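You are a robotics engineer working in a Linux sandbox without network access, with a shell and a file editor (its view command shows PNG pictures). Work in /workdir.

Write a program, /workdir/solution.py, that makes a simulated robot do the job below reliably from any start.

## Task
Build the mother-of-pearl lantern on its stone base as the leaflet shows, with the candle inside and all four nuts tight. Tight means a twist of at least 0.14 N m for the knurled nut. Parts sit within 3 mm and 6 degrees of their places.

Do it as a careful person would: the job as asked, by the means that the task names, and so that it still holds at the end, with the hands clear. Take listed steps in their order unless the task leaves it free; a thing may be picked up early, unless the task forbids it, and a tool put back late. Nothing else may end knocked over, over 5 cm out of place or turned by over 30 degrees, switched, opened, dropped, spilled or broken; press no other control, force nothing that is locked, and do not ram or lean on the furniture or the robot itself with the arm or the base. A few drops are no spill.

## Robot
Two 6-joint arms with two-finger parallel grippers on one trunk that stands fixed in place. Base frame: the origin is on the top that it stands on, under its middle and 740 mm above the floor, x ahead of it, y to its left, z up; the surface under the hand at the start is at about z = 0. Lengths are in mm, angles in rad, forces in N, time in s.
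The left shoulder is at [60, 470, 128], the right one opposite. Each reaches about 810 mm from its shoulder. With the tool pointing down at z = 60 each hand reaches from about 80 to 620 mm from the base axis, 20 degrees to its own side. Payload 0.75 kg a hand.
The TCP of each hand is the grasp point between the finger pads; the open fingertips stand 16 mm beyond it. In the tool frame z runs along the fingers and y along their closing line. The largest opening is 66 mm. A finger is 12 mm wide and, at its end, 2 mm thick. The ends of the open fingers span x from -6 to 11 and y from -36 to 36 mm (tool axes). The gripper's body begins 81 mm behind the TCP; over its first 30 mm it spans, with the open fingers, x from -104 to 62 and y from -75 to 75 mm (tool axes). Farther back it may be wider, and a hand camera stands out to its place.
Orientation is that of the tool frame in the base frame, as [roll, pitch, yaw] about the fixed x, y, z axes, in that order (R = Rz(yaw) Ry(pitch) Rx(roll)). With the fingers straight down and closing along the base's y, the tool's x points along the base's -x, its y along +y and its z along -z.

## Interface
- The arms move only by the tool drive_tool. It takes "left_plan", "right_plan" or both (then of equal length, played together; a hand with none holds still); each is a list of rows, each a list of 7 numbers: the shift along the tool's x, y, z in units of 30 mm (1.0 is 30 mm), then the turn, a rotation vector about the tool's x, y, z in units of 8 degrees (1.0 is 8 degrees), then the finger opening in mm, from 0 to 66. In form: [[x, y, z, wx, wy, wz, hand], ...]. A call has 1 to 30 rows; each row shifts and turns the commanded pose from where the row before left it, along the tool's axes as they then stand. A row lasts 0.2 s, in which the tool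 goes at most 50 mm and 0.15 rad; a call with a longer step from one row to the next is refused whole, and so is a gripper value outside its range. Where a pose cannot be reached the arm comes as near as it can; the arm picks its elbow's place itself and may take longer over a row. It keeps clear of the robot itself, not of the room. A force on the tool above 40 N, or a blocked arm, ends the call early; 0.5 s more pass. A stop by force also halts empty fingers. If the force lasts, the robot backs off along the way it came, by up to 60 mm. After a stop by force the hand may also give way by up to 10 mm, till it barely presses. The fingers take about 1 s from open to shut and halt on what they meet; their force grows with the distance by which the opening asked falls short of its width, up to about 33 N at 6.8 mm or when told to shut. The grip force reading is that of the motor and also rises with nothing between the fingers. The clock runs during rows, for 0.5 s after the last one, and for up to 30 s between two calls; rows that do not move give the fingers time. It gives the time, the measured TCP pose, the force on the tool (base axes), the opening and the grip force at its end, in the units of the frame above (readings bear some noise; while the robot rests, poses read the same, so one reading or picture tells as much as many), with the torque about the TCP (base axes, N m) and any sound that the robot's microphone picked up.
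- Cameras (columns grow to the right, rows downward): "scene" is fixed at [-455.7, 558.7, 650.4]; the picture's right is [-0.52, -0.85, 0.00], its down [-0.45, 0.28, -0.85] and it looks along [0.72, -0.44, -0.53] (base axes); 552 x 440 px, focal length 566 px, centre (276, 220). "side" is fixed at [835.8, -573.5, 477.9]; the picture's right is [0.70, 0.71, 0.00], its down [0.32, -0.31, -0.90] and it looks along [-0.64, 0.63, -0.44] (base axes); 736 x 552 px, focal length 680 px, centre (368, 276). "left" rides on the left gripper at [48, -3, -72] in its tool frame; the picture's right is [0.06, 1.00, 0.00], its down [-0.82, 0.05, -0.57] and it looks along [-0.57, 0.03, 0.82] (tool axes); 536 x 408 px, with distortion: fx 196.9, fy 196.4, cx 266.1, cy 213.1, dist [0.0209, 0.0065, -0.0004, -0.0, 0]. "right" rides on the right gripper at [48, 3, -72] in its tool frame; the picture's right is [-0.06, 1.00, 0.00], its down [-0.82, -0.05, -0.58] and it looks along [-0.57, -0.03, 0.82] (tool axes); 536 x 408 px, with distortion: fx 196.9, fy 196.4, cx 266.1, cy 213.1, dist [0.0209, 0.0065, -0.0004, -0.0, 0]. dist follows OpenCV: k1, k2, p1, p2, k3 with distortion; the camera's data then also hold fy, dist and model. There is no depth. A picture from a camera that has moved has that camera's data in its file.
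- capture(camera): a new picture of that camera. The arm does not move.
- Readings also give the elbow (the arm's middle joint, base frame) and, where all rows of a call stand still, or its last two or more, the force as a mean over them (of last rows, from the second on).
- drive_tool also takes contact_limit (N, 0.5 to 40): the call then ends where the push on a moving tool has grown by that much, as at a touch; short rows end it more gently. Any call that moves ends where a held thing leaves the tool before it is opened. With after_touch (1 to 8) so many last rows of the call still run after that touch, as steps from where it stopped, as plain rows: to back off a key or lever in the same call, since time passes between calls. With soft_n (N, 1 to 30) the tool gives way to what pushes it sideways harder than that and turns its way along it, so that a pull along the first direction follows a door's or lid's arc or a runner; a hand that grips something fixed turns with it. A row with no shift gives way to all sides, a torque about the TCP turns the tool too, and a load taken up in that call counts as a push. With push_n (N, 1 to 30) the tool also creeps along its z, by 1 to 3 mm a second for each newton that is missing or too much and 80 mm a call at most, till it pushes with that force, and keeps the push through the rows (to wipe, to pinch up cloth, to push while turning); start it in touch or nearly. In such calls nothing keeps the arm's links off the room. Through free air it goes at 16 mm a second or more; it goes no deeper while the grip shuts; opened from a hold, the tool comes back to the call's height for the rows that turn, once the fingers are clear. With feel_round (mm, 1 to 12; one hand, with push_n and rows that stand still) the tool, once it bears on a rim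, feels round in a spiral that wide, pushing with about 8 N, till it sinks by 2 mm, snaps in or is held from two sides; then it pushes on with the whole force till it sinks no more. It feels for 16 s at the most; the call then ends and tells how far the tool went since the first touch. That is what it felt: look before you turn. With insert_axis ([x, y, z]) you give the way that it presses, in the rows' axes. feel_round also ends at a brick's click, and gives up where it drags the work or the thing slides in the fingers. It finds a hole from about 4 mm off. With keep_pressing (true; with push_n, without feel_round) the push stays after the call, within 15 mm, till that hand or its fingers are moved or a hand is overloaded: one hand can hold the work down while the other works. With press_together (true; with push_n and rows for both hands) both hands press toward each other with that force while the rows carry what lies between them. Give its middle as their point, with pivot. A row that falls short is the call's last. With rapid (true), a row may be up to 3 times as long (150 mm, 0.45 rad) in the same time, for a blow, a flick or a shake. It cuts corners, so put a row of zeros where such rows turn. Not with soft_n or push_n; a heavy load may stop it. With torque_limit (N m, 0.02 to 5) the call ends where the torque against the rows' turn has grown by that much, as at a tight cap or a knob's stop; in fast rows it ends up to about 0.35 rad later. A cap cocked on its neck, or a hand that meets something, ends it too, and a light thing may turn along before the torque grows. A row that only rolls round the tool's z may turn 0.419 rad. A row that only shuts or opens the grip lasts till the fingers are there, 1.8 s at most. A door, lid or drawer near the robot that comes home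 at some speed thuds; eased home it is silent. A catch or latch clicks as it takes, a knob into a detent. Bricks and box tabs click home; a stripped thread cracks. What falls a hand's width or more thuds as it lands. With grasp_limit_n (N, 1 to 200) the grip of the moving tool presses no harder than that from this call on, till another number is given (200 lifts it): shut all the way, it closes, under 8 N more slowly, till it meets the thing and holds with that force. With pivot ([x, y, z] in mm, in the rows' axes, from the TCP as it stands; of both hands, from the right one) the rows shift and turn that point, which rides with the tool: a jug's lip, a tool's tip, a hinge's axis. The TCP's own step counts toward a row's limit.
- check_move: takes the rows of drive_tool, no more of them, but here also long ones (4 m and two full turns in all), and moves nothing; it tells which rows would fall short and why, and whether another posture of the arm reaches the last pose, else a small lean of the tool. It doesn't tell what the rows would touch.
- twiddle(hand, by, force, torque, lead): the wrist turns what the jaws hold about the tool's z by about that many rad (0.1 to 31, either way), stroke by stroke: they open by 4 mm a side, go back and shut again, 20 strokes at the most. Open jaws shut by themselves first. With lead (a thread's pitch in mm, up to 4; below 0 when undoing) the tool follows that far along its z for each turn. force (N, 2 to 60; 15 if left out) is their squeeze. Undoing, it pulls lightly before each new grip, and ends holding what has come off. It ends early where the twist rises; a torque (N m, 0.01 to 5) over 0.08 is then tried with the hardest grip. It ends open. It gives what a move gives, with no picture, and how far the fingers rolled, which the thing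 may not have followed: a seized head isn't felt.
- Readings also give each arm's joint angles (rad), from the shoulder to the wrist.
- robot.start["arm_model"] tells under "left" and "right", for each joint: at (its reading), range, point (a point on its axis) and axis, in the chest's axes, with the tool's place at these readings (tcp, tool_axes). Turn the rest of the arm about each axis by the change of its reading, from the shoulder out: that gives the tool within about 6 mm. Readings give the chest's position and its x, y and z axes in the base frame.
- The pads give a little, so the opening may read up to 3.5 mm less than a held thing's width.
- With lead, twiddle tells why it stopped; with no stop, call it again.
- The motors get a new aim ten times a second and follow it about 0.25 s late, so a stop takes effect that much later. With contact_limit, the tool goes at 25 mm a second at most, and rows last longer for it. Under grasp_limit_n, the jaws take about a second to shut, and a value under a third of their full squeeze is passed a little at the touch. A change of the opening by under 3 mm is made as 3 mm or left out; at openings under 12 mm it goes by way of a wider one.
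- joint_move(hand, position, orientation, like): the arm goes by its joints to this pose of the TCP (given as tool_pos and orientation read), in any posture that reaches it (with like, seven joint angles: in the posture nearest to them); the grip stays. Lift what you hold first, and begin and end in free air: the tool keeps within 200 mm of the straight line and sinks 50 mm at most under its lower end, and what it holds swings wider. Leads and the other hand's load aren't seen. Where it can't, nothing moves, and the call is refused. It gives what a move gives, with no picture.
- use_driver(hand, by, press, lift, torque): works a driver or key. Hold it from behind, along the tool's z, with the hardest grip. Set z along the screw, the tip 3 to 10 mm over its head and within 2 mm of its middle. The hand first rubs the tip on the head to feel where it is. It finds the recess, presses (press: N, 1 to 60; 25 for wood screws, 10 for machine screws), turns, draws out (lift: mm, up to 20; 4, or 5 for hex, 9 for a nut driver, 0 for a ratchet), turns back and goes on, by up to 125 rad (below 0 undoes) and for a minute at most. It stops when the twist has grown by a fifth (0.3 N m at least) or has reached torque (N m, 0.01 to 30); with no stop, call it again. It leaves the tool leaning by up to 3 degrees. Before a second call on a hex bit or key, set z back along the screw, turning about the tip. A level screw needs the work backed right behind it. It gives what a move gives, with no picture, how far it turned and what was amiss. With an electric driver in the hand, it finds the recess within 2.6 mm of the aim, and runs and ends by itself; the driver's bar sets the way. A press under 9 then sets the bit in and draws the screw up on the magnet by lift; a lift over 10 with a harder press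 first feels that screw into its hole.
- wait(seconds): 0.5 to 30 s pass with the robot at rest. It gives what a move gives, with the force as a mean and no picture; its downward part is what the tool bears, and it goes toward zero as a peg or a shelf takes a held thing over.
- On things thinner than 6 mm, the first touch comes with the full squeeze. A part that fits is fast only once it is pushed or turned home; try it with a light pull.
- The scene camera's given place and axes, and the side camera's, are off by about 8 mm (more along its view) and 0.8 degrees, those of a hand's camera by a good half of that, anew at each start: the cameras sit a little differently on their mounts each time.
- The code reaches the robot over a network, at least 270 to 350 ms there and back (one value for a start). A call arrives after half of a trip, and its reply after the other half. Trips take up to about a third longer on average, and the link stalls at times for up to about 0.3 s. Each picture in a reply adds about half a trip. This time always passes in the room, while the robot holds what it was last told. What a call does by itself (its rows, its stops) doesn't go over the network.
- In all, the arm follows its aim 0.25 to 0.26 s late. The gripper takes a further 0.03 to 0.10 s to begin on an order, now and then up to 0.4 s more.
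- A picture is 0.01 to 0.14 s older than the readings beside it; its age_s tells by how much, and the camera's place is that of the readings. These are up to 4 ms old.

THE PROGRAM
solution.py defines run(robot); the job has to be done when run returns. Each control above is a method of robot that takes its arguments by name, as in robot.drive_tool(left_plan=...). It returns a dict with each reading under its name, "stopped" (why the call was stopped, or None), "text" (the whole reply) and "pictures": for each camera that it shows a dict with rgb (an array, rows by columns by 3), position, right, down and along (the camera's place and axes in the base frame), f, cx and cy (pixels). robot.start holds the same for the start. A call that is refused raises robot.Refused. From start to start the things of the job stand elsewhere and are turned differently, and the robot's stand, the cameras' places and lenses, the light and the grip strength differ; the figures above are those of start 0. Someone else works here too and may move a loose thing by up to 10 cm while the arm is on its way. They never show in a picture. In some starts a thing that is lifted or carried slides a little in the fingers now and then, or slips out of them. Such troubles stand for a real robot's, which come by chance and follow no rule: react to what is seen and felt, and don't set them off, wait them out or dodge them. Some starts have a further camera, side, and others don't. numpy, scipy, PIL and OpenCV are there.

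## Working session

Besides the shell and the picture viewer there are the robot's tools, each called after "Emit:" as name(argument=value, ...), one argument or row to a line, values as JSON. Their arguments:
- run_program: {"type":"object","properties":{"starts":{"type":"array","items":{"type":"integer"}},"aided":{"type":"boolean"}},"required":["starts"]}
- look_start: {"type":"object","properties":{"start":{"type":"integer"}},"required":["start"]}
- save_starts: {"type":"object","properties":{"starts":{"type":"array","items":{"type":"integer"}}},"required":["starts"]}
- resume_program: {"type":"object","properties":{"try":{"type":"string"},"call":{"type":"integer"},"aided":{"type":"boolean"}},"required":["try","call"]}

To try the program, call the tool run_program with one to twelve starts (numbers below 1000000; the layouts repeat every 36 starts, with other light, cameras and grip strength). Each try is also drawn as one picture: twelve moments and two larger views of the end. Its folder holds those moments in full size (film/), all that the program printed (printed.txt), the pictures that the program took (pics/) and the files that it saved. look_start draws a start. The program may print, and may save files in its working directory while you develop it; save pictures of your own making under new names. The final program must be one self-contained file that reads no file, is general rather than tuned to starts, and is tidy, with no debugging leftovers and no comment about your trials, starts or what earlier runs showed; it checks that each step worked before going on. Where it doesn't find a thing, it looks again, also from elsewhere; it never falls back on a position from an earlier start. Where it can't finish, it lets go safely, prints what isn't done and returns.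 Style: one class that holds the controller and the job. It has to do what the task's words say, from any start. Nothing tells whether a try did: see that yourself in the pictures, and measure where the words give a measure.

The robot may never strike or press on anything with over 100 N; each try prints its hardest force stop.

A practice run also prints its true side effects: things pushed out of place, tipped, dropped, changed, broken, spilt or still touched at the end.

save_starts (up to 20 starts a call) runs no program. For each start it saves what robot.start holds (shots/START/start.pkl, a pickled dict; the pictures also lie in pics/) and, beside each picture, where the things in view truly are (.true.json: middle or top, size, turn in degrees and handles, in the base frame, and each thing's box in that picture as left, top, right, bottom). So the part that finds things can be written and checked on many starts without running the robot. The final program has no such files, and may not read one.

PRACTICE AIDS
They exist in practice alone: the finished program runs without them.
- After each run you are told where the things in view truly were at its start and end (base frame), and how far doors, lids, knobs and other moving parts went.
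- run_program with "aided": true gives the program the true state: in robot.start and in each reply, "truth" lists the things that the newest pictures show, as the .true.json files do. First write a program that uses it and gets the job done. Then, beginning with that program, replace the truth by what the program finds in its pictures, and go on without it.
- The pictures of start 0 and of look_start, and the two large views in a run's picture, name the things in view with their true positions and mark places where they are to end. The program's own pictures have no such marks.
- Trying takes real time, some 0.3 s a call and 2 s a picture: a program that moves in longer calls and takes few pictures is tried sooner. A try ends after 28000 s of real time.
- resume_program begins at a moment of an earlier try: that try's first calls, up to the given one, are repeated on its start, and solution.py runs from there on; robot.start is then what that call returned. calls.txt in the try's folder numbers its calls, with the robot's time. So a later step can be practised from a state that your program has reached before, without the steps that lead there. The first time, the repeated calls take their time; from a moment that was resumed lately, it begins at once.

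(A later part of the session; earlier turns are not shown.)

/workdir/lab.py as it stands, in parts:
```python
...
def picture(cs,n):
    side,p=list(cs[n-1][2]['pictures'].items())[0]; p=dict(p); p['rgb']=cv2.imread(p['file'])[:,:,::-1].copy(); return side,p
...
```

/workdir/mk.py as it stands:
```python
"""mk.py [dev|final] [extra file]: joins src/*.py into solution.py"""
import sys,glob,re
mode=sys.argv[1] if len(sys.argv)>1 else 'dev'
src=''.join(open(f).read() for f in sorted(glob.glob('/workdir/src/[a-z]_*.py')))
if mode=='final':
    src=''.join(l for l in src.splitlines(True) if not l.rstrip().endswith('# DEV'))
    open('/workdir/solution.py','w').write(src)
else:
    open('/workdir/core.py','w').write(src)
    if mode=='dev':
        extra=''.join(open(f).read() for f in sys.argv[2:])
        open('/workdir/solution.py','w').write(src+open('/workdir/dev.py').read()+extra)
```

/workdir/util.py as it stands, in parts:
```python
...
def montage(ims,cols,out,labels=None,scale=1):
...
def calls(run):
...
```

View /workdir/tmp/a.jpg

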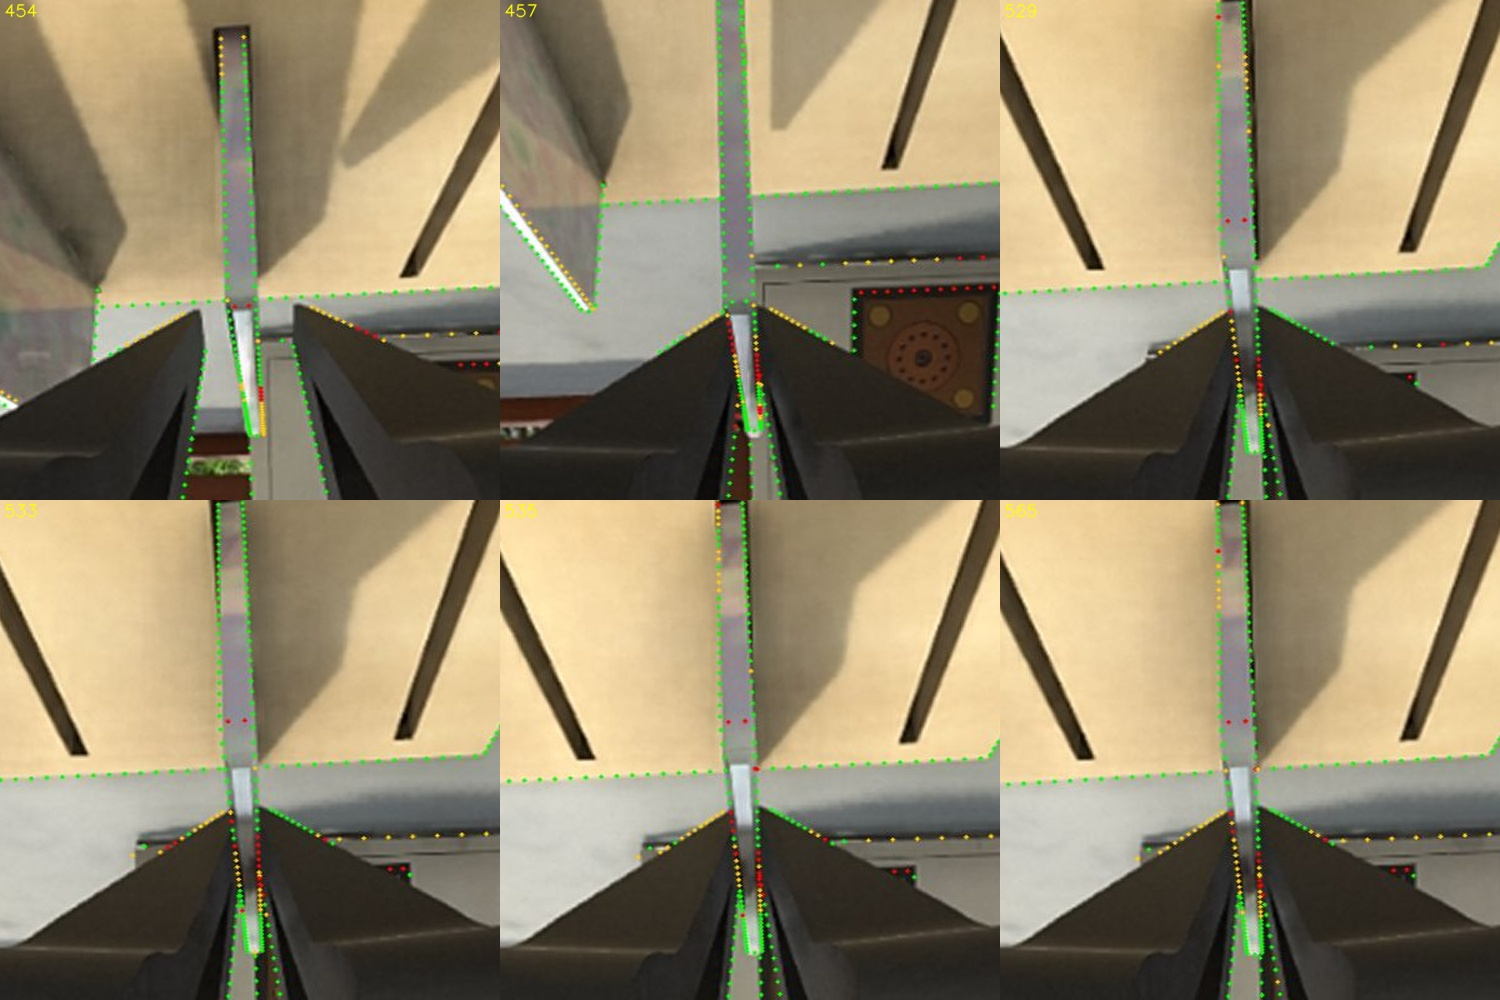

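```bash
cd /workdir; cat src/f_motion.py
```

```text
    # ---- moving

    def order(self, name, arm, **arguments):
        """One call of the robot for an arm; gives why it was stopped, if it was."""
        try:
            self.reading = getattr(self.robot, name)(**arguments)
        except self.robot.Refused as refusal:
            return f"refused, {refusal}"
        arm.opening, arm.travelled = self.reading[arm.side + "_opening"], []
        for side in self.arms:
            self.arms[side].joints = self.read_joints(side)  # an arm at rest may still creep
        return self.reading["stopped"] or ("out of reach" if "out of reach" in self.reading["text"] else None)

    @staticmethod
    def command_for(arm, joints):
        aim = joints + (arm.leads * lead_terms(arm.side, joints, arm.way)).sum(1)
        aim[2] = max(aim[2], ELBOW_BEND + 0.12)
        return aim

    @staticmethod
    def learn_leads(arm):
        """Learns sag and friction from where the joints came to rest, of those that travelled one way at the end."""
        terms = lead_terms(arm.side, arm.joints, arm.way)
        for j in arm.travelled:
            doubt = arm.lead_doubt[j] + np.diag([0.5e-3, 0, 0.4e-3, 0]) ** 2
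            gain = doubt @ terms[j] / (terms[j] @ doubt @ terms[j] + 2.5e-3 ** 2)
            arm.leads[j] += gain * np.clip(arm.aim[j] - arm.joints[j] - arm.leads[j] @ terms[j], -8e-3, 8e-3)
            arm.lead_doubt[j] = doubt - np.outer(gain, terms[j] @ doubt)

    def restate(self, arm):
        """Sets the arm's command outright; a long series of rows lets it drift."""
        tool = chain(arm.side, arm.aim)[6]
        stopped = self.order("joint_move", arm, hand=arm.side, position=tool[:3, 3].tolist(),
                             orientation=Rotation.from_matrix(tool[:3, :3]).as_euler("xyz").tolist(),
                             like=np.insert(arm.aim * JOINT_SIGNS[arm.side], 2, 0).tolist())
        if stopped:
            print(f"The {arm.side} arm did not take a new command: {stopped}")

    def take_over(self, arm, joints):
        """Gives an arm whose command is not known a new one."""
        arm.way = np.zeros(6)
        arm.aim = self.command_for(arm, joints)
        self.restate(arm)

    def check_hold(self, arm):
        """Notes a held part as lost if the fingers have closed on nothing."""
        part = arm.held
        if part and arm.opening < part.width / 2:
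            arm.held, part.tried = None, []
            self.lose(part)
            raise Trouble(f"the {part.kind} slipped out of the fingers")

    def follow(self, arm, path, opening=None, learn=True):
        """Drives through joint readings, one a row, with the command led by what sag and friction take."""
        arm.grip = arm.grip if opening is None else float(opening)
        rows, last, start = [], arm.joints, arm.joints
        for joints in path:
            moved = abs(joints - last) > 1e-3
            arm.way, last = np.where(moved, np.sign(joints - last), arm.way), np.where(moved, joints, last)
            aim = self.command_for(arm, joints)
            poses = [chain(arm.side, between)[6]
                     for between in np.linspace(arm.aim, aim, int(stride_between(arm.side, arm.aim, aim) / 31) + 2)]
            rows += [[*(step_of(inv(a) @ b) / ROW_UNITS).tolist(), arm.grip] for a, b in zip(poses, poses[1:])]
            arm.aim = aim
        for first in range(0, len(rows), 30):
            stopped = self.order("drive_tool", arm, **{arm.side + "_plan": rows[first:first + 30]})
            if stopped:
                self.note("STOP", stopped, self.pose(arm)[:3, 3].round())  # DEV
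                self.take_over(arm, arm.joints)
                self.set_grip(arm, arm.grip)
            self.check_hold(arm)
            if stopped:
                raise Trouble(f"the {arm.side} arm was stopped: {stopped}")
        self.tally(arm, start, path, learn)  # DEV
        if learn:
            arm.travelled = np.flatnonzero((arm.joints - ([start] * 5 + list(path))[-6]) * arm.way > 3e-3)

    def relax(self, arm):
        """Takes the lead for friction off the command, so that the arm rests without strain."""
        arm.way = np.zeros(6)
        self.follow(arm, [arm.joints], learn=False)

    def set_grip(self, arm, opening):
        arm.grip = float(opening)
        self.order("drive_tool", arm, **{arm.side + "_plan": [[0.0] * 6 + [arm.grip]] * 2})

    def joints_to(self, arm, tool):
        """The joint readings at which the hand truly has a pose."""
        joints = joints_for(arm.side, tool)
        return joints - self.joint_errors(arm, joints - self.joint_errors(arm, joints))

    def glide(self, arm, tool, stride=10, learn=True, again=False):
        """Moves the hand straight to a pose, slowing toward its end; a further try makes up for the last one's miss."""
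        arm.beyond = again * np.clip(arm.beyond + 0.6 * (arm.goal - arm.joints), -0.01, 0.01)
        arm.goal, start = self.joints_to(arm, tool), self.pose(arm)
        step = step_of(inv(start) @ tool)
        count = int(1.5 * max(norm(step[:3]), 220 * norm(step[3:])) / stride) + 2
        shares = np.sin(np.arange(1, count + 1) / count * np.pi / 2)
        path = [self.joints_to(arm, start @ motion(share * step)) + share * arm.beyond for share in shares]
        self.follow(arm, path, learn=learn)

    def wiggle(self, arm, tool, radius, twist):
        """Presses toward a pose while circling about it, wider and then narrower."""
        angles = np.arange(1, 29) * 2 * np.pi / 7
        sizes = np.sin(np.pi * (angles / angles[-1]) ** 1.4)
        changes = [shift(size * radius * np.cos(angle), size * radius * np.sin(angle))
                   @ spin(2, size * twist * np.sin(0.7 * angle)) for size, angle in zip(sizes, angles)]
        centre = shift(*tool[:3, 3])
        self.follow(arm, [self.joints_to(arm, centre @ change @ inv(centre) @ tool) for change in changes], learn=False)

    def obstacles(self, but=None, extra=()):
        room = [(FIXTURES, shift()), (WALL, shift(y=self.middle + self.middle_doubt))]
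        if self.base.local is None and self.base.last is not None:
            room.append((FINISHED, self.base.last))
        return pack(room + [(body.form, self.pose(body)) for body in self.known() + list(extra) if body is not but])

    def hand(self, arm, openings, part=None):
        bodies = [finger for opening in openings for finger in self.fingers(arm, opening)] + [part]
        return pack([(PALM, shift())] + [(body.form, body.local) for body in bodies if body])

    def leeway(self, arm, joints, hand, enough):
        """How far the elbow keeps from the house, and the hand from where the robot guards the feet of its arms."""
        frames = chain(arm.side, joints)
        elbow = carry(frames[2], ELBOW_SHAPE.corners)[:, 1].min() - self.middle - self.middle_doubt - HOUSE - 12
        return clearance(hand, frames[6], GUARD_PACK, min(elbow, enough))

    def detours(self, arm, goal):
        """The corners of ways to some joint angles, each with the lack of room that will do for it.

        They go ever higher, then step aside as well, and at last are left to chance.
        """
        ends, rises = (arm.joints, goal), sorted(itertools.product((0, 40, 90, 150, 220), repeat=2), key=sum)
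        for aside, heights in itertools.product(((0, 0), (120, 0), (0, 90), (-80, 0)), rises):
            first, last = (raised(arm.side, end, height) for end, height in zip(ends, heights))
            yield [first, raised(arm.side, first, 0, *aside), raised(arm.side, last, 0, *aside), last], 0.0
        for _ in range(200):
            yield [raised(arm.side, end, *self.rng.uniform([0, -60, -60], [220, 100, 100])) for end in ends], 0.3

    def travel(self, arm, tool, opening=None):
        """Moves the hand to a pose by the first way that keeps clear of all things."""
        self.restate(arm)
        world, goal = self.obstacles(arm.held, self.limb(self.other(arm))), self.joints_to(arm, tool)
        hand = self.hand(arm, [max(arm.opening, opening or 0)], arm.held)

        def room(joints):
            pose = self.hand_pose(arm, joints)
            height = carry(pose, hand.corners)[:, 2].min()
            return clearance(hand, pose, world, self.leeway(arm, joints, hand, min(25, height)))

        ends, best = (room(arm.joints), room(goal)), None
        for corners, tolerated in self.detours(arm, goal):
            path = np.vstack([arm.joints] + [np.linspace(a, b, int(stride_between(arm.side, a, b) / 7) + 2)[1:]
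                                             for a, b in zip([arm.joints, *corners], [*corners, goal]) if a is not b])
            gone = 7 * np.arange(len(path))
            needs = np.minimum(20, np.minimum(ends[0] + 0.15 * gone, ends[1] + 0.15 * gone[::-1]) - 2)
            rooms, lack = np.zeros(len(path)), 0
            for index in np.argsort(np.arange(len(path)) % 4, kind="stable"):
                rooms[index] = room(path[index])
                lack = max(lack, (needs[index] - rooms[index]) / max(needs[index], 3))
                if best and lack >= best.lack:
                    break
            else:
                best = Record(path=path, rooms=rooms, lack=lack)
            if best.lack <= tolerated:
                break
        if best.lack > 0.7 or ends[1] < -4:
            raise Trouble(f"the {arm.side} hand has no free way")
        rows, index = [], 0
        while index < len(best.path) - 1:
            pace = min(best.rooms[index:index + 5].min() / 6, 1 + index, (len(best.path) - index) / 2)
            index += int(np.clip(pace, 1, 4))
            rows.append(best.path[index])
        self.follow(arm, rows, opening)

    def park(self, arm):
        if not arm.parked:
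            self.travel(arm, outward_pose(arm.side, *PARKED))
            arm.parked = True

    def call_on(self, arm):
        """Clears the table for an arm."""
        self.park(self.other(arm))
        arm.parked = False

    def watch(self, arm, depth):
        """Has the free hand look at the plate that an arm is about to lower by some depth; lists it if it can."""
        helper, plate = self.other(arm), self.pose(arm.held)
        sweep = pack([(body.form, shift(z=-z) @ self.pose(body)) for body in self.limb(arm) for z in (0, depth)])
        tool = self.vantage(helper, plate[:3, 3], range(-45, 46, 15), (15, 30, 45), (210, 250, 290, 330),
                            lambda away, sight: away / max(abs(sight @ plate[:3, 1]), 0.05),
                            [(sweep, 45), (self.obstacles(), 25)])
        if tool is None:
            return []
        helper.parked = False
        self.travel(helper, tool, 66)
        self.look(arm)
        self.look(helper)
        return [helper]
```

```bash
cd /workdir; cat src/b_shapes.py; cat tmp/slide2.py; cat lab.py; cat dev.py
```

```text
# ---------------------------------------------------------------- shapes

# Each material's range of warmth (log of red over blue), redness (the share of
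# it that lies between red and green) and light (log, against the table).
ANY, DARK, EBONY, WOOD, PINE, BRASS, WAX, SHELL, INLAY, PAPER, PRINT, TABLE = range(12)
COLOURS = {
    DARK: ((-0.25, 0.17), (-9.0, 9.0), (-4.0, -0.50)),
    EBONY: ((0.12, 0.90), (0.36, 1.20), (-4.0, -0.42)),
    WOOD: ((0.47, 1.50), (0.41, 0.64), (-1.3, 0.40)),
    PINE: ((0.21, 0.55), (0.22, 0.46), (-0.9, 0.50)),
    BRASS: ((0.48, 4.00), (0.11, 0.37), (-1.5, 0.65)),
    WAX: ((0.22, 1.15), (-0.15, 0.19), (-0.7, 0.80)),
    SHELL: ((-0.14, 0.42), (-9.0, 9.0), (-0.75, 0.85)),
    INLAY: ((0.38, 1.30), (0.39, 0.64), (-1.7, 0.05)),
    PAPER: ((0.00, 0.26), (-9.0, 9.0), (-0.75, 0.40)),
    PRINT: ((-0.10, 1.30), (-9.0, 9.0), (-3.0, -0.70)),
    TABLE: ((-0.40, 0.20), (-9.0, 9.0), (-1.1, 0.50)),
}


def rectangle(length, width, x=0.0, y=0.0):
    return np.array([[-1, -1], [1, -1], [1, 1], [-1, 1]]) * [length / 2, width / 2] + [x, y]


def circle(radius, x=0.0, y=0.0, count=24):
    angles = np.arange(count) * 2 * np.pi / count
    return radius * np.c_[np.cos(angles), np.sin(angles)] + [x, y]


def level(outline, z):
    return np.c_[outline, np.full(len(outline), z)]


def lines(starts, ends):
    return [("edges", pair) for pair in np.stack([starts, ends], 1).astype(float)]


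def loop(outline, z):
    return lines(level(outline, z), np.roll(level(outline, z), -1, 0))


def ring(radius, z, x=0.0, y=0.0):
    count = 24 if radius > 8 else 10
    return loop(circle(radius / np.cos(np.pi / count), x, y, count), z)


def solid(corners, material):
    """A convex body, with points along its rims."""
    corners = np.array(corners, float)
    planes = ConvexHull(corners).equations
    planes = planes[np.unique(planes.round(4) + 0.0, axis=0, return_index=True)[1]]
    touching = abs(corners @ planes[:, :3].T + planes[:, 3]) < 1e-3
    rims = [np.linspace(corners[i], corners[j], int(norm(corners[i] - corners[j]) / 5) + 2)
            for i, j in itertools.combinations(range(len(corners)), 2) if (touching[i] & touching[j]).sum() > 1]
    centre = corners.mean(0)
    return [("solids", Record(corners=corners, planes=planes, material=material, centre=centre,
                              radius=norm(corners - centre, axis=1).max(),
                              rim=np.unique(np.vstack(rims).round(2), axis=0)))]


def prism(outline, bottom, top, material):
    return solid(np.vstack([level(outline, bottom), level(outline, top)]), material)


def block(outline, bottom, top, material):
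    """A prism with all its edges."""
    return (prism(outline, bottom, top, material) + loop(outline, bottom) + loop(outline, top)
            + lines(level(outline, bottom), level(outline, top)))


def lathe(profile, material, x=0.0, y=0.0):
    """A convex turned part, from (radius, height) pairs."""
    count = 12 if max(profile)[0] > 5 else 6
    return (solid(np.vstack([level(circle(r, x, y, count), z) for r, z in profile]), material)
            + [("cones", (x, y, *low, *high)) for low, high in zip(profile, profile[1:])])


def shape(pieces, bevel=0.0, contrast=1.0):
    """A solid model; a bevel leaves it open by so much where the edges of its faces across y show."""
    parts = {key: [value for kind, value in pieces if kind == key] for key in ("edges", "cones", "solids")}
    corners = np.vstack([piece.corners for piece in parts["solids"]])
    centre = (corners.min(0) + corners.max(0)) / 2
    return Record(edges=np.reshape(parts["edges"], (-1, 2, 3)), cones=parts["cones"], solids=parts["solids"],
                  bevel=bevel, contrast=contrast, corners=corners, centre=centre,
                  radius=norm(corners - centre, axis=1).max())


def outline_from(form, eye):
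    """The edges of a shape, with the silhouettes of its round parts as seen from eye."""
    edges = [form.edges]
    for x, y, r0, z0, r1, z1 in form.cones:
        ratio = (r0 + (r1 - r0) * (eye[2] - z0) / (z1 - z0)) / (np.hypot(eye[0] - x, eye[1] - y) + 1e-6)
        if abs(ratio) < 1:
            for angle in np.arctan2(eye[1] - y, eye[0] - x) + np.arccos(ratio) * np.array([-1, 1]):
                c, s = np.cos(angle), np.sin(angle)
                edges.append([[[x + r0 * c, y + r0 * s, z0], [x + r1 * c, y + r1 * s, z1]]])
    return np.concatenate(edges)


DECK, ROD_TIP, RODS = 35.8, 153.5, rectangle(88, 88)


def base_shape():
    pieces = prism(rectangle(146, 146), 0, 24, DARK) + block(rectangle(124, 124), 24, DECK, WOOD) + ring(23.75, DECK)
    for x, y in RODS:
        pieces += (loop(rectangle(23.3, 23.3, x, y), DECK) + ring(1.8, ROD_TIP, x, y)
                   + lathe([(2.9, DECK), (2.9, ROD_TIP - 1.4), (1.8, ROD_TIP)], BRASS, x, y))
    return shape(pieces)


def post_shape():
    side = level([[10.2, -10.2], [10.2, -3.7], [7, -3.7], [7, 3.7], [10.2, 3.7]], 0)
    grooved = np.vstack([carry(spin(2, k * np.pi / 2), side)[:, :2] for k in range(4)])
    square = rectangle(22, 22)
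    return shape(prism(rectangle(21.6, 21.6), 0, 104, EBONY) + loop(grooved, 104) + ring(3.6, 104)
                 + [edge for k, edge in enumerate(loop(grooved * 1.06, 0)) if k % 5 in (0, 4)]
                 + lines(level(square, 0), level(square, 104)))


def frame_shape():
    pieces = block(rectangle(120, 120), 0, 10, WOOD) + ring(25.7, 10)
    return shape(pieces + [edge for x, y in RODS for edge in ring(3.55, 10, x, y)])


def leaflet_shape():
    """A board that leans back, on its props, with the two dark drawings of its bottom row."""
    def on_board(outline, depth):
        return carry(spin(1, 30 * DEG), np.c_[np.full(len(outline), depth), outline])

    board, drawings = rectangle(421, 301, 0, 155.5), [rectangle(68, 66.5, -125, 52), circle(31, 26, 52, 6)]
    pieces = solid(np.vstack([on_board(board, 0), level(rectangle(190, 421, 100), 0)]), PAPER)
    for outline in drawings:
        pieces += solid(np.vstack([on_board(outline, -0.3), on_board(outline, 0)]), PRINT)
    for outline in (board, drawings[0]):
        pieces += lines(on_board(outline, -0.3), np.roll(on_board(outline, -0.3), -1, 0))
    return shape(pieces)


def finger_shape(sign):
    outer, inner = [(7.6, 3.2, 16), (17.8, 23.3, -33)], [(-1.1, -0.3, 16), (-20.7, 5.25, -35)]
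    blade = outer + inner + [(-1.5, 3.2, 16), (-13, 23.3, -33), (7.6, -0.3, 16), (19, 5.25, -35)]
    knuckle = [(x, y, z) for y, z, xs in ((5.3, -35, (-21, 22)), (23, -33, (-16, 18)), (28, -43, (-22, 24)),
                                          (28, -57, (-24, 26)), (7, -57, (-27, 30)), (6.5, -45, (-27, 30))) for x in xs]
    outer, inner, blade, knuckle = (np.array(points) * [1, sign, 1] for points in (outer, inner, blade, knuckle))
    return shape(solid(blade, DARK) + solid(knuckle, DARK) + prism(rectangle(44, 22, 0, 18 * sign), -77, -57, DARK)
                 + lines([outer[0], inner[0]], [outer.mean(0), inner[1]]))


SHAPES = {
    "base": base_shape(),
    "leaflet": leaflet_shape(),
    "post rack": shape(block(rectangle(50, 220), 0, 12, PINE)
                       + [peg for y in (-81, -27, 27, 81) for peg in prism(circle(3, 0, y, 4), 12, 38, PINE)]),
    "panel rack": shape(block(rectangle(92, 190), 0, 18, PINE)),
    "pane rack": shape(block(rectangle(92, 190), 0, 18, PINE)),
    "post": post_shape(),
    "panel": shape(block(rectangle(72, 3.8), 0, 40, INLAY), 0.3),
    "pane": shape(block(rectangle(71.6, 3.4), 0, 58, SHELL), 0.4, 0.8),
    "frame": frame_shape(),
    "cup": shape(lathe([(23, 0), (23, 20)], BRASS) + ring(23, 0) + ring(23, 20) + ring(19.1, 20)),
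    "candle": shape(lathe([(18, 0), (18, 40)], WAX) + ring(18, 0) + ring(18, 40)),
    "cowl": shape(lathe([(24, 0), (24, 10)], WOOD) + lathe([(36, 10), (36, 12), (7, 30)], WOOD) + ring(36, 11)
                  + lathe([(6, 30), (9.2, 37), (7.6, 47.5), (4.7, 51)], EBONY) + ring(4.7, 51)),
    "nut": shape(lathe([(7, 0), (7, 9.6)], BRASS) + lathe([(11, 9.6), (11, 18.8), (5, 21.6)], BRASS)
                 + ring(7, 0) + ring(11, 9.6) + ring(11, 18.8), contrast=0.6),
}
FINISHED = shape(prism(rectangle(122, 122), 0, 165, ANY))
STAND = shape(prism(rectangle(140, 140), 0, 14, ANY))  # what the frame lies on at first
FINGERS = {sign: finger_shape(sign) for sign in (-1, 1)}
PALM = shape(prism(rectangle(62, 150), -130, -76, DARK) + prism(rectangle(20, 20, 52), -110, -69, DARK)
             + prism(rectangle(70, 42, -69), -135, -88, DARK) + lathe([(35, -230), (35, -130)], DARK))
FOREARM_SHAPE = shape(lathe([(42, -FOREARM - 30), (42, 35)], DARK))
ELBOW_SHAPE = shape(prism(rectangle(110, 100, -30), -25, 25, DARK))

# What each rack holds: the kind of part, the pitch and the height of the part's foot.
RACKS = {"post rack": ("post", 54, 12), "panel rack": ("panel", 46, 5), "pane rack": ("pane", 46, 5)}
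RACK_DEPTH = 13.0

# How a thing is searched for: its telling material and the turns (degrees) to begin with; a round thing has one.
QUARTER, HALF = (0, 22, 45, 68), range(0, 180, 20)
LOOKS = {"base": (WOOD, QUARTER), "leaflet": (PRINT, (-12, 0, 12)), "post rack": (PINE, HALF),
         "panel rack": (PINE, HALF), "pane rack": (PINE, HALF), "frame": (WOOD, QUARTER), "cowl": (WOOD, (0,)),
         "candle": (WAX, (0,)), "cup": (BRASS, (0,)), "nut": (BRASS, (0,)),
         "post": (EBONY, QUARTER), "panel": (INLAY, HALF), "pane": (SHELL, HALF)}


def lying(radius, length, slope=0.0):
    """A part on its side, its middle over the origin; the slope is that of its axis, up from the rim of its foot."""
    return shift(-length / 2 * np.cos(slope), 0, radius * np.cos(slope)) @ spin(1, np.pi / 2 - slope)


# The ways in which a thing may rest on the table, each with its rank: how many quarter turns it is from upright.
# A part is set down in the last way of its rank.
RESTS = {kind: [(0, shift())] for kind in SHAPES} | {
    "frame": [(0, shift(z=14)), (0, shift())],
    "nut": [(0, shift()), (1, lying(7, 21.6, 22.6 * DEG)), (1, lying(11, 21.6)), (2, shift(z=21.6) @ spin(1, np.pi))],
    "cup": [(0, shift()), (1, lying(23, 20))],
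    "candle": [(0, shift()), (1, lying(18, 40))],
    "post": [(0, shift()), (1, lying(11, 104))],
    "panel": [(0, shift()), (2, shift(0, 20, 2) @ spin(0, np.pi / 2))],
    "pane": [(0, shift()), (2, shift(0, 29, 2) @ spin(0, np.pi / 2))],
}
ON_END = {"panel": lying(36, 40), "pane": lying(36, 58)}


def rack_slots(kind):
    _, pitch, foot = RACKS[kind]
    return [shift(0, pitch * (k - 1.5), foot) for k in range(4)]


FIXTURES = shape(lathe([(50, 0), (50, 75)], DARK) + lathe([(30, 75), (30, 600)], DARK)
                 + [piece for x, y, _ in SHOULDERS.values()
                    for piece in lathe([(105, 0), (105, 25)], DARK, x, y) + lathe([(75, 25), (75, 130)], DARK, x, y)])
GUARDS = shape([piece for x, y, _ in SHOULDERS.values() for piece in prism(circle(113, x, y), 0, 100, ANY)])

# The room, counted from the middle of the table: the table's half width and the face of the house on its right.
TABLE_SIDE, HOUSE = 620.0, -700.0
WALL = shape(prism(rectangle(900, 40, -30, HOUSE - 20), 0, 600, ANY))


def pack(scene):
    """The solids of (shape, pose) pairs, laid out for quick distances."""
    pieces = [Record(planes=piece.planes @ inv(pose), corners=carry(pose, piece.corners), rim=carry(pose, piece.rim))
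              for form, pose in scene for piece in form.solids]
    planes, corners = [piece.planes for piece in pieces], [piece.corners for piece in pieces]
    return Record(pieces=pieces, planes=np.vstack(planes), corners=np.vstack(corners),
                  first_planes=np.cumsum([0, *map(len, planes)])[:-1],
                  first_corners=np.cumsum([0, *map(len, corners)])[:-1])


FOREARM_PACK, GUARD_PACK = pack([(FOREARM_SHAPE, shift())]), pack([(GUARDS, shift())])


def clearance(mover, pose, world, enough):
    """The gap between a pack in a pose and another pack, or a value of at least `enough`."""
    def heights(planes, place, points):
        planes = planes @ place
        return planes[:, :3] @ points.T + planes[:, 3:]

    def parted(first, place, second):
        lowest = np.minimum.reduceat(heights(first.planes, place, second.corners), second.first_corners, 1)
        return np.maximum.reduceat(lowest, first.first_planes, 0)

    back = inv(pose)
    bounds = np.maximum(parted(mover, back, world), parted(world, pose, mover).T)
    for index in np.argsort(bounds, axis=None):
        i, j = divmod(index, bounds.shape[1])
        if bounds[i, j] >= enough or enough < -2:
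            break
        own, other = mover.pieces[i], world.pieces[j]
        near = min(heights(own.planes, back, other.rim).max(0).min(), heights(other.planes, pose, own.rim).max(0).min())
        enough = min(enough, max(near, bounds[i, j]))
    return enough


# ---------------------------------------------------------------- the parts and their places

def grasps(point, width, tilts, gap=7.0, ahead=2.0, beyond=0.0, axes=shift()):
    """Ways to hold a part across its y: a place on the pads (ahead of and beyond the TCP) comes to a point of it."""
    return [Record(tool=axes @ shift(*point) @ spin(1, np.pi - tilt * DEG) @ shift(-ahead, 0, -beyond), width=width,
                   opening=min(width + 2 * gap, 66.0), cost=cost, give=0) for tilt, cost in tilts.items()]


def turns_about_z(count):
    return [spin(2, k * 2 * np.pi / count) for k in range(count)]


POST_FOOT, POST_TOP, FRAME_TOP = 31.0, 135.0, 145.0
PLATES = ("panel", "pane")

# A nut: the height of its knurl, the thread's length and pitch, and the wrist's turn to either side in a stroke.
KNURL, THREAD, PITCH, STROKE = 14.0, 5.5, 1.0, 2.7
OUTWARD = 0.5  # a stretched arm gives way more easily inward, so a stroke begins with the wrist this far beyond the rod
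LEAST_TWIST, AMPLE_TWIST = 0.18, 0.25  # N m as read: the wrist's friction comes on top of the 0.14 N m that are asked

# The tilts of the hand (degrees) that may be used on a part, each with its cost.
LEANING = {0: 0.3, 12: 0.0, 24: 0.4, 36: 1.5, -12: 1.0}
AWKWARD = {-24: 3.0, -12: 2.0, 0: 2.0, 12: 2.0, 24: 2.0, 36: 2.5, 48: 3.0}
TIPPING = {-132: 0.0, -60: 0.5, -45: 0.0, -30: 0.0, 30: 0.0, 45: 0.0, 60: 0.5, 90: 0.0, 132: 0.0}

# In the leaflet's order. Seats are in the base's frame; the gate is the height above a seat at which the part has to
# find an opening; the guide is the kind of part that forms that opening; a part may slide its last mm (drop) by itself.
PARTS = {
    "cup": Record(grasps=grasps((0, 0, 25), 46, {0: 0, -5: 0.2, 5: 0.2}), likes=turns_about_z(24),
                  seats=[shift(z=30)], gate=5.8, guide=None, drop=0),
    "candle": Record(grasps=grasps((0, 0, 38), 36, {0: 0, -7: 0.2, 7: 0.1}), likes=turns_about_z(24),
                     seats=[shift(z=34)], gate=16, guide="cup", drop=0),
    "post": Record(grasps=grasps((0, 0, 91), 22, LEANING), likes=turns_about_z(4),
                   seats=[shift(x, y, POST_FOOT) for x, y in RODS], gate=ROD_TIP - POST_FOOT, guide=None, drop=0),
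    "panel": Record(grasps=[grasp for tilt in (0, -6, 12, 24, 36, 48)
                            for grasp in grasps((min(tilt * 0.7, 12), 0, 42), 4, {tilt: abs(tilt) / 30}, 8)],
                    likes=turns_about_z(2), seats=[turn @ shift(0, 44, DECK) for turn in turns_about_z(4)],
                    gate=POST_TOP - DECK, guide="post", drop=48),
    "pane": Record(grasps=grasps((0, 0, 54), 4, LEANING, 8), likes=turns_about_z(2),
                   seats=[turn @ shift(0, 44, DECK + 40) for turn in turns_about_z(4)], gate=POST_TOP - DECK - 40,
                   guide="post", drop=0),
    "frame": Record(grasps=grasps((0, 42.6, 2.5), 35, {0: 0, 12: 0.3, 24: 1.0}, 7, 3, 15), likes=turns_about_z(4),
                    seats=[shift(z=POST_TOP)], gate=ROD_TIP - POST_TOP, guide=None, drop=0),
    "nut": Record(grasps=grasps((0, 0, 22), 22, {0: 0}, ahead=0), likes=turns_about_z(24),
                  seats=[shift(x, y, FRAME_TOP) for x, y in RODS], gate=ROD_TIP - FRAME_TOP, guide=None, drop=0),
    "cowl": Record(grasps=grasps((0, 0, 34), 18.4, {0: 0, 12: 0.2, 24: 1.0}, 7, 1, 14), likes=turns_about_z(24),
                   seats=[shift(z=POST_TOP + 2.6)], gate=7.4, guide="frame", drop=0),
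}

# Further grasps, for a part that stands where the usual ones do not get at it.
SPARE_GRASPS = {
    "cup": grasps((0, 0, 13), 46, AWKWARD, beyond=10),
    "candle": grasps((0, 0, 28), 36, AWKWARD, beyond=10),
    "post": grasps((0, 0, 98), 22, AWKWARD),
    "panel": [grasp for x in (-18, 0, 18) for grasp in grasps((x, 0, 32), 4, AWKWARD, 8, beyond=12)],
    "pane": [grasp for x in (-18, 0, 18) for grasp in grasps((x, 0, 48), 4, AWKWARD, 8, beyond=12)],
    "frame": grasps((0, 42.6, 3.5), 35, AWKWARD, 7, 3, 15),
    "nut": grasps((0, 0, 13), 22, AWKWARD | {60: 4.0}, beyond=10),
    "cowl": grasps((0, 0, 36), 18.4, AWKWARD, 7, 1, 14),
}

# Grasps by which a fallen part is turned on the table or tipped up; a plate goes by its edges onto its end first.
TIPPING_GRASPS = {
    "cup": grasps((0, 0, 11), 46, TIPPING, beyond=6),
    "candle": grasps((0, 0, 24), 36, TIPPING, beyond=6),
    "post": grasps((0, 0, 72), 22, TIPPING, beyond=11),
    "nut": grasps((0, 0, 12), 22, TIPPING, beyond=11)
    + grasps((0, 0, 0), 21.6, {0: 1.0}, beyond=9, axes=shift(z=10.8) @ spin(0, np.pi / 2)),
} | {kind: grasps((-22, 0, height - 12), 4, {45: 0}, 8, beyond=6)
     + grasps((0, 0, 52), height, TIPPING, beyond=17, axes=inv(ON_END[kind]) @ spin(2, np.pi / 2))
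     for kind, height in (("panel", 40), ("pane", 58))}
import sys; sys.path[:0]=['/workdir']
from lab import *
run=sys.argv[1]; cs=calls(run)[1]; n0,n1=int(sys.argv[2]),int(sys.argv[3])
L=restore(run,n0+1)
class R:
    n0=0; calls=[]
    def capture(s,camera): return dict(pictures={camera:picture(cs,s.n)[1]})
L.robot=R()
of=Lab.fit
def fit(s,view,bodies,least=0.25):
    r=of(s,view,bodies,least)
    if bodies[0].parent is not None and bodies[0].parent.kind=='arm' and bodies[0].kind!='finger': print('   fit',view.arm.side,bodies[0].name,r and round(r,2),s.show(inv(bodies[0].local)))
    return r
Lab.fit=fit
for n in range(n0+1,n1+1):
    name,kw,out=cs[n-1]
    if name=='capture':
        L.robot.n=n; a=L.arms[kw['camera']]; a.opening=opening_at(cs,n,a.side); a.travelled=[]
        v=L.look(a); print(n,a.side,[(b.side,(b.joints-np.delete(cs[n-2][2][b.side+'_joint angles'],2)*JOINT_SIGNS[b.side]).round(4).tolist()) for b in L.arms.values()])
import os; os.environ['OPENBLAS_NUM_THREADS']='1'
import sys; sys.path.insert(0,'/workdir')
import types
core=types.ModuleType('core'); sys.modules['core']=core
exec(compile(open('/workdir/core.py').read(),'/workdir/core.py','exec'),core.__dict__); exec(compile(open('/workdir/dev.py').read(),'/workdir/dev.py','exec'),core.__dict__)
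from core import *
import time,pickle,glob,json
from util import *
class Lab(LanternBuilder):
    def __init__(s,start): super().__init__(Record(start=start,n0=0,calls=[]))
    def view(s,side,pic,opening=66):
        arm=s.arms[side]; v=develop(pic); v.arm=arm
        v.joints=joints_for(side,camera_pose(pic)@inv(arm.mount)); v.opening=opening; s.revisit(v); return v
    def keep(s,view): pass
    def checkpoint(s,kind): pass
def overlay(view,scale=2):
    im=cv2.resize(np.clip(view.rgb[:,:,::-1],0,255).astype(np.uint8),None,fx=scale,fy=scale,interpolation=cv2.INTER_CUBIC)
    for places,support,share in getattr(view,'marks',{}).values():
        for (u,v),g in zip(places,support):
            col=(255,0,255) if share<0.25 else (0,255,0) if g>0.3 else (0,200,255) if g>0.1 else (0,0,255)
            cv2.circle(im,(int(((u+.5)*scale-.5)*16),int(((v+.5)*scale-.5)*16)),18,col,-1,cv2.LINE_AA,4)
    return im
def start_of(n): return pickle.load(open(f'/workdir/shots/{n}/start.pkl','rb'))
def truth(n):
    T={}
    for f in glob.glob(f'/workdir/shots/{n%36}/pics/*.true.json'):
        for t in json.load(open(f))['things']: T[(t['name'],*t['centre'])]=t
    return list(T.values())
def picture(cs,n):
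    side,p=list(cs[n-1][2]['pictures'].items())[0]; p=dict(p); p['rgb']=cv2.imread(p['file'])[:,:,::-1].copy(); return side,p
def restore(run,n):
    """the builder as of the last checkpoint before call n"""
    f=[f for f in sorted(glob.glob(f'/workdir/runs/{run}/ck*.pkl')) if int(f[-8:-4])<n][-1]
    L=Lab.__new__(Lab); L.__dict__.update(pickle.load(open(f,'rb'))); L.robot=Record(n0=n,calls=[])
    for b in L.bodies: b.form=SHAPES[b.kind]; b.__dict__.setdefault("rank",0); b.__dict__.setdefault("tried",[])
    L.__dict__.setdefault('middle',L.base.local[1,3] if L.base.local is not None else 0); L.__dict__.setdefault('middle_doubt',0)
    for a in L.arms.values(): a.__dict__.setdefault('goal',a.joints); a.__dict__.setdefault('beyond',np.zeros(6))
    L.__dict__.setdefault('stands', []); L.__dict__.setdefault('setbacks', 0)
    return L
def opening_at(cs,n,side):
    for c in cs[:n][::-1]:
        if isinstance(c[2],dict) and side+'_opening' in c[2]: return c[2][side+'_opening']
    return 66.


# ---- development only ----
import pickle as _pickle, time as _time, os as _os, traceback as _tb
np.set_printoptions(suppress=True, linewidth=200, precision=2)
class _Recorder:
    def __init__(self, robot):
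        self._r = robot; self.Refused = robot.Refused; self.start = robot.start; self.calls = []; self.n0 = 0
    def __getattr__(self, name):
        def call(**kw):
            try:
                out = getattr(self._r, name)(**kw)
            except self.Refused as e:
                self.calls.append((name, kw, 'REFUSED ' + str(e))); raise
            slim = dict(out); slim['pictures'] = {c: {k: v for k, v in p.items() if k != 'rgb'} for c, p in out.get('pictures', {}).items()}
            self.calls.append((name, kw, slim))
            return out
        return call
_moves = []
def _n(s): return s.robot.n0 + len(s.robot.calls)
def _note(s, *a): print('%4d' % _n(s), *a, flush=True)
def _trace(s, view, bodies, edges, match, share):
    if not hasattr(view, 'marks'): view.marks = {}
    view.marks[getattr(bodies[0], 'name', 'f')] = (edges.places, match.support, share)
def _keep(s, view):
    im = cv2.resize(np.clip(view.rgb[:, :, ::-1], 0, 255).astype(np.uint8), None, fx=2, fy=2, interpolation=cv2.INTER_CUBIC)
    for places, support, share in getattr(view, 'marks', {}).values():
        for (u, v), g in zip(places, support):
            col = (255, 0, 255) if share < 0.25 else (0, 255, 0) if g > 0.3 else (0, 200, 255) if g > 0.1 else (0, 0, 255)
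            cv2.circle(im, (int(((u + .5) * 2 - .5) * 16), int(((v + .5) * 2 - .5) * 16)), 18, col, -1, cv2.LINE_AA, 4)
    cv2.imwrite('o%04d.jpg' % _n(s), im, [cv2.IMWRITE_JPEG_QUALITY, 80])
def _tally(s, arm, start, path, learn):
    _moves.append(dict(n=_n(s), side=arm.side, start=start, path=np.array(path), end=arm.joints, aim=arm.aim, way=arm.way, leads=arm.leads.copy(), learn=learn, held=arm.held and arm.held.kind))
def _show(s, T):
    d = step_of(T); return '(%.1f %.1f %.1f | %.1f %.1f %.1f)' % (*d[:3], *(d[3:] / DEG))
def _describe(s, h):
    s.note('LEAVE' if h.arm.held else 'TAKE', (h.arm.held or h.station.part).name, h.arm.side, 'tilt %.0f' % np.degrees(np.arctan2(h.grasp.tool[0, 2], -h.grasp.tool[2, 2])),
           '%s seat %s q %s cost %.1f drop %d' % (s.place_of(h.station)[:3, 3].round(), h.station.seat, s.joints_to(h.arm, s.place_of(h.station) @ h.like @ h.grasp.tool).round(2), h.cost, h.drop))
def _checkpoint(s, kind):
    d = {k: v for k, v in s.__dict__.items() if k != 'robot'}
    _pickle.dump(d, open('ck%04d.pkl' % _n(s), 'wb'))
for _k, _v in dict(note=_note, trace=_trace, keep=_keep, tally=_tally, show=_show, describe=_describe, checkpoint=_checkpoint).items(): setattr(LanternBuilder, _k, _v)
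def _resume(robot, path):
    s = LanternBuilder.__new__(LanternBuilder); s.__dict__.update(_pickle.load(open(path, 'rb'))); s.robot = robot
    robot.n0 = int(path[-8:-4])
    for b in s.bodies: b.form = SHAPES[b.kind]; b.__dict__.setdefault('slack', False); b.__dict__.setdefault('rank', 0); b.__dict__.setdefault('tried', [])
    s.__dict__.setdefault('middle',s.base.local[1,3]); s.__dict__.setdefault('middle_doubt',0)
    for a in s.arms.values(): a.__dict__.setdefault('goal',a.joints); a.__dict__.setdefault('beyond',np.zeros(6))
    s.__dict__.setdefault('stands', []); s.__dict__.setdefault('setbacks', 0)
    return s
_run = run
def main(robot): _run(robot)
def run(robot):
    rec = _Recorder(robot)
    try:
        main(rec)
    except Exception:
        print(_tb.format_exc()[-400:])
    finally:
        _pickle.dump((robot.start, rec.calls), open('calls.pkl', 'wb')); _pickle.dump(_moves, open('moves.pkl', 'wb'))
        print('calls', len(rec.calls), 'cpu %.0f' % _time.process_time(), ' ' * 1500)
```

```bash
cd /workdir; cat > tmp/st1.py <<'E'
import re,glob,numpy as np
rows=[]
for f in sorted(glob.glob('runs/02[468]_start*/printed.txt')):
    cur=None
    for l in open(f):
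        m=re.match(r'\s*(\d+) (LEAVE|TAKE) (\w+) \d (\w+) tilt (\S+) .* seat (\w+)',l)
        if m:
            cur=None
            if m[2]=='LEAVE' and m[3] in('pane','panel') and m[6]!='None':
                cur=dict(run=f.split('/')[1],n=int(m[1]),kind=m[3],side=m[4],seat=m[6],sh=[],slide=[]); rows.append(cur)
        m=re.match(r'\s*(\d+)\s+(to|wiggle) .* share (\S+)',l)
        if m and cur is not None: cur['sh'].append(float(m[3]))
for k in('panel','pane'):
    a=np.array([np.median(r['sh'][:3]) for r in rows if r['kind']==k and r['sh']])
    print(k,len(a),np.percentile(a,[0,2,5,10,25,50,75,100]).round(2))
for r in rows:
    if r['sh'] and np.median(r['sh'][:3])<0.42: print(r['run'],r['n'],r['kind'],r['side'],r['seat'],r['sh'][:12])
E
python tmp/st1.py; grep -H TROUBLE runs/028*/printed.txt | grep -v start198 | cut -c1-150; grep -h "tight at" runs/028*/printed.txt | awk '{print $6,$8,$9,$10,$14}' | tr '\n' ';' | cut -c1-2500; cat tmp/fuzzC.txt | grep -v " ok moves" | tail
```

```text
panel 149 [0.13 0.24 0.41 0.45 0.51 0.65 0.74 0.86]
pane 141 [0.06 0.09 0.18 0.43 0.59 0.69 0.77 0.93]
024_start149 642 pane right 3 [0.31, 0.23, 0.17, 0.15]
024_start150 515 panel right 3 [0.27, 0.28, 0.22, 0.06]
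024_start150 583 pane right 3 [0.12, 0.08, 0.07, 0.12]
024_start152 600 pane right 3 [0.31, 0.31, 0.33, 0.29, 0.25, 0.17]
024_start153 505 panel right 3 [0.13, 0.13, 0.1, 0.06]
024_start153 570 pane right 3 [0.06, 0.04, 0.06, 0.04]
024_start155 563 pane right 3 [0.41, 0.36, 0.5, 0.13]
024_start157 542 pane right 3 [0.53, 0.37, 0.39, 0.49, 0.54, 0.55]
024_start159 522 pane right 3 [0.37, 0.37, 0.39, 0.39, 0.38, 0.42, 0.62]
024_start161 499 pane right 3 [0.21, 0.18, 0.18, 0.26]
024_start164 251 panel left 0 [0.42, 0.37, 0.36, 0.33]
026_start169 262 panel right 1 [0.21, 0.26, 0.24, 0.09]
026_start169 294 panel right 3 [0.2, 0.18, 0.19]
026_start169 321 panel right 3 [0.25, 0.24, 0.24, 0.31, 0.1]
026_start169 463 pane right 1 [0.16, 0.18, 0.17, 0.21]
026_start169 495 pane right 3 [0.15, 0.1, 0.09, 0.09]
026_start169 529 pane right 2 [0.34, 0.31, 0.33, 0.2]
026_start179 325 panel left 0 [0.41]
028_start192 464 pane right 3 [0.12, 0.15, 0.22, 0.36]
028_start198 457 pane right 3 [0.09, 0.09, 0.08, 0.08, 0.19, 0.09, 0.09, 0.09, 0.08, 0.07, 0.1]
028_start198 498 pane right 3 [0.09, 0.12, 0.08, 0.14, 0.08]
028_start215 303 panel left 0 [0.34, 0.37, 0.42, 0.35, 0.41]
runs/028_start181/printed.txt:  57 TROUBLE the nut is not where it was
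runs/028_start186/printed.txt:  72 TROUBLE the nut has slid in the fingers
runs/028_start186/printed.txt: 275 TROUBLE the panel has slid in the fingers
runs/028_start187/printed.txt:  68 TROUBLE the cup slipped out of the fingers
runs/028_start187/printed.txt: 132 TROUBLE the candle is not where it was
runs/028_start187/printed.txt: 460 TROUBLE the panel has slid in the fingers
runs/028_start194/printed.txt: 353 TROUBLE the panel has slid in the fingers
runs/028_start194/printed.txt: 850 TROUBLE the nut has slid in the fingers
runs/028_start194/printed.txt: 887 TROUBLE the nut does not go in
runs/028_start194/printed.txt:1098 TROUBLE the cowl slipped out of the fingers
runs/028_start214/printed.txt:  60 TROUBLE the nut is not where it was
runs/028_start215/printed.txt: 501 TROUBLE the panel has slid in the fingers
runs/028_start215/printed.txt: 889 TROUBLE the nut has slid in the fingers
0.251 (333.5 -103.0 0.0 -2.4);0.259 (331.2 -106.0 0.0 -0.9);0.262 (327.1 -107.3 0.0 -0.5);0.265 (325.9 -108.5 0.0 -1.8);0.270 (280.1 -55.4 0.0 0.7);0.252 (276.7 -57.5 0.0 3.5);0.252 (276.9 -58.5 0.0 2.3);0.259 (277.3 -57.9 0.0 2.4);0.260 (332.5 -99.4 0.0 -1.4);0.257 (328.4 -103.6 0.0 -0.5);0.257 (326.1 -103.5 0.0 -0.4);0.251 (325.2 -105.3 0.0 -1.8);0.257 (281.9 -51.6 0.0 -0.5);0.264 (278.3 -56.9 0.0 0.6);0.253 (275.9 -56.1 0.0 1.7);0.258 (278.3 -60.9 0.0 -1.2);0.253 (327.9 -103.3 0.0 0.5);0.260 (327.4 -103.0 0.0 0.2);0.271 (328.8 -103.7 0.0 -0.6);0.237 (328.4 -105.5 0.0 -1.7);0.238 (321.9 105.5 0.0 -0.1);0.264 (322.3 107.2 0.0 0.0);0.232 (322.5 107.1 0.0 -0.1);0.253 (318.7 105.2 0.0 1.0);0.256 (329.0 -99.1 0.0 -1.5);0.255 (332.2 -102.5 0.0 -4.8);0.266 (324.3 -111.4 0.0 -3.9);0.253 (321.9 -112.7 0.0 -2.4);0.240 (331.5 -52.3 0.0 -0.6);0.257 (330.7 -53.2 0.0 -0.2);0.258 (328.6 -51.1 0.0 -2.3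);0.274 (332.9 -56.3 0.0 -6.4);0.250 (333.2 -99.2 0.0 1.3);0.251 (332.5 -101.8 0.0 -0.7);0.253 (331.8 -101.2 0.0 -0.9);0.254 (334.4 -103.7 0.0 -3.2);0.252 (330.0 -100.3 0.0 0.3);0.268 (326.4 -104.2 0.0 1.1);0.259 (327.7 -110.4 0.0 -3.4);0.255 (325.6 -111.4 0.0 -2.7);0.255 (322.6 -53.9 0.0 -4.5);0.275 (318.9 -58.7 0.0 -3.2);0.265 (318.0 -57.7 0.0 -3.3);0.290 (321.6 -62.1 0.0 -7.8);
```

```bash
cd /workdir; python mk.py core; cat > tmp/st2.py <<'E'
import sys; sys.path[:0]=['/workdir']
from lab import *
cases=[('024_start149',642),('024_start150',515),('024_start150',583),('024_start153',505),('024_start153',570),('024_start161',499),('026_start169',262),('026_start169',463),('026_start169',495),('028_start192',464),('028_start198',457),('024_start159',522)]
ims=[];names=[]
for run,n0 in cases:
    cs=calls(run)[1]
    n=next(n for n in range(n0+1,n0+30) if cs[n-1][0]=='capture' and cs[n-2][0]=='capture')
    side,p=picture(cs,n); rgb=p['rgb'].astype(np.float32)
    red, green, blue = cv2.split(np.log(np.maximum(cv2.GaussianBlur(rgb, (0, 0), 0.7), 0) + 8))
    tones = np.stack([red - blue, red - green, green])
    grey = (abs(tones[0] - 0.05) < 0.15) & (abs(tones[1]) < 0.1) & (green > 4.7)
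    g2=grey&(rgb.max(2)<240)
    print(run,n,side,grey.sum(),np.median(tones[:,grey],1),g2.sum(),np.median(tones[:,g2],1))
    ims.append(cv2.imread(f'/workdir/runs/{run}/o{n:04d}.jpg')); names.append(f'{run[-3:]} {n}')
montage(ims,4,'/workdir/tmp/a.jpg',names,0.42)
E
python tmp/st2.py
```

```text
024_start149 648 left 70125 [0.03 0.02 5.23] 37822 [0.12 0.04 4.95]
024_start150 522 left 48177 [0.   0.   5.57] 20600 [0.13 0.03 4.95]
024_start150 590 left 46532 [0.03 0.01 5.46] 23355 [0.13 0.02 4.91]
024_start153 511 left 44607 [-0.02 -0.01  5.35] 44607 [-0.02 -0.01  5.35]
024_start153 576 left 47344 [-0.03 -0.01  5.33] 47344 [-0.03 -0.01  5.33]
024_start161 505 left 60851 [0.03 0.02 5.51] 26347 [0.12 0.04 4.87]
026_start169 271 left 39181 [0.11 0.06 5.51] 3649 [0.15 0.08 5.23]
026_start169 472 left 42439 [0.13 0.07 5.5 ] 3570 [0.15 0.08 5.24]
026_start169 505 left 24944 [0.15 0.09 5.47] 3719 [0.15 0.08 5.22]
028_start192 471 left 81394 [-0.01 -0.01  5.52] 39507 [0.09 0.01 4.87]
028_start198 464 left 65387 [-0.01 -0.02  5.54] 26439 [ 0.06 -0.02  4.8 ]
024_start159 530 left 94844 [0.05 0.01 4.99] 64502 [0.12 0.03 4.96]
```

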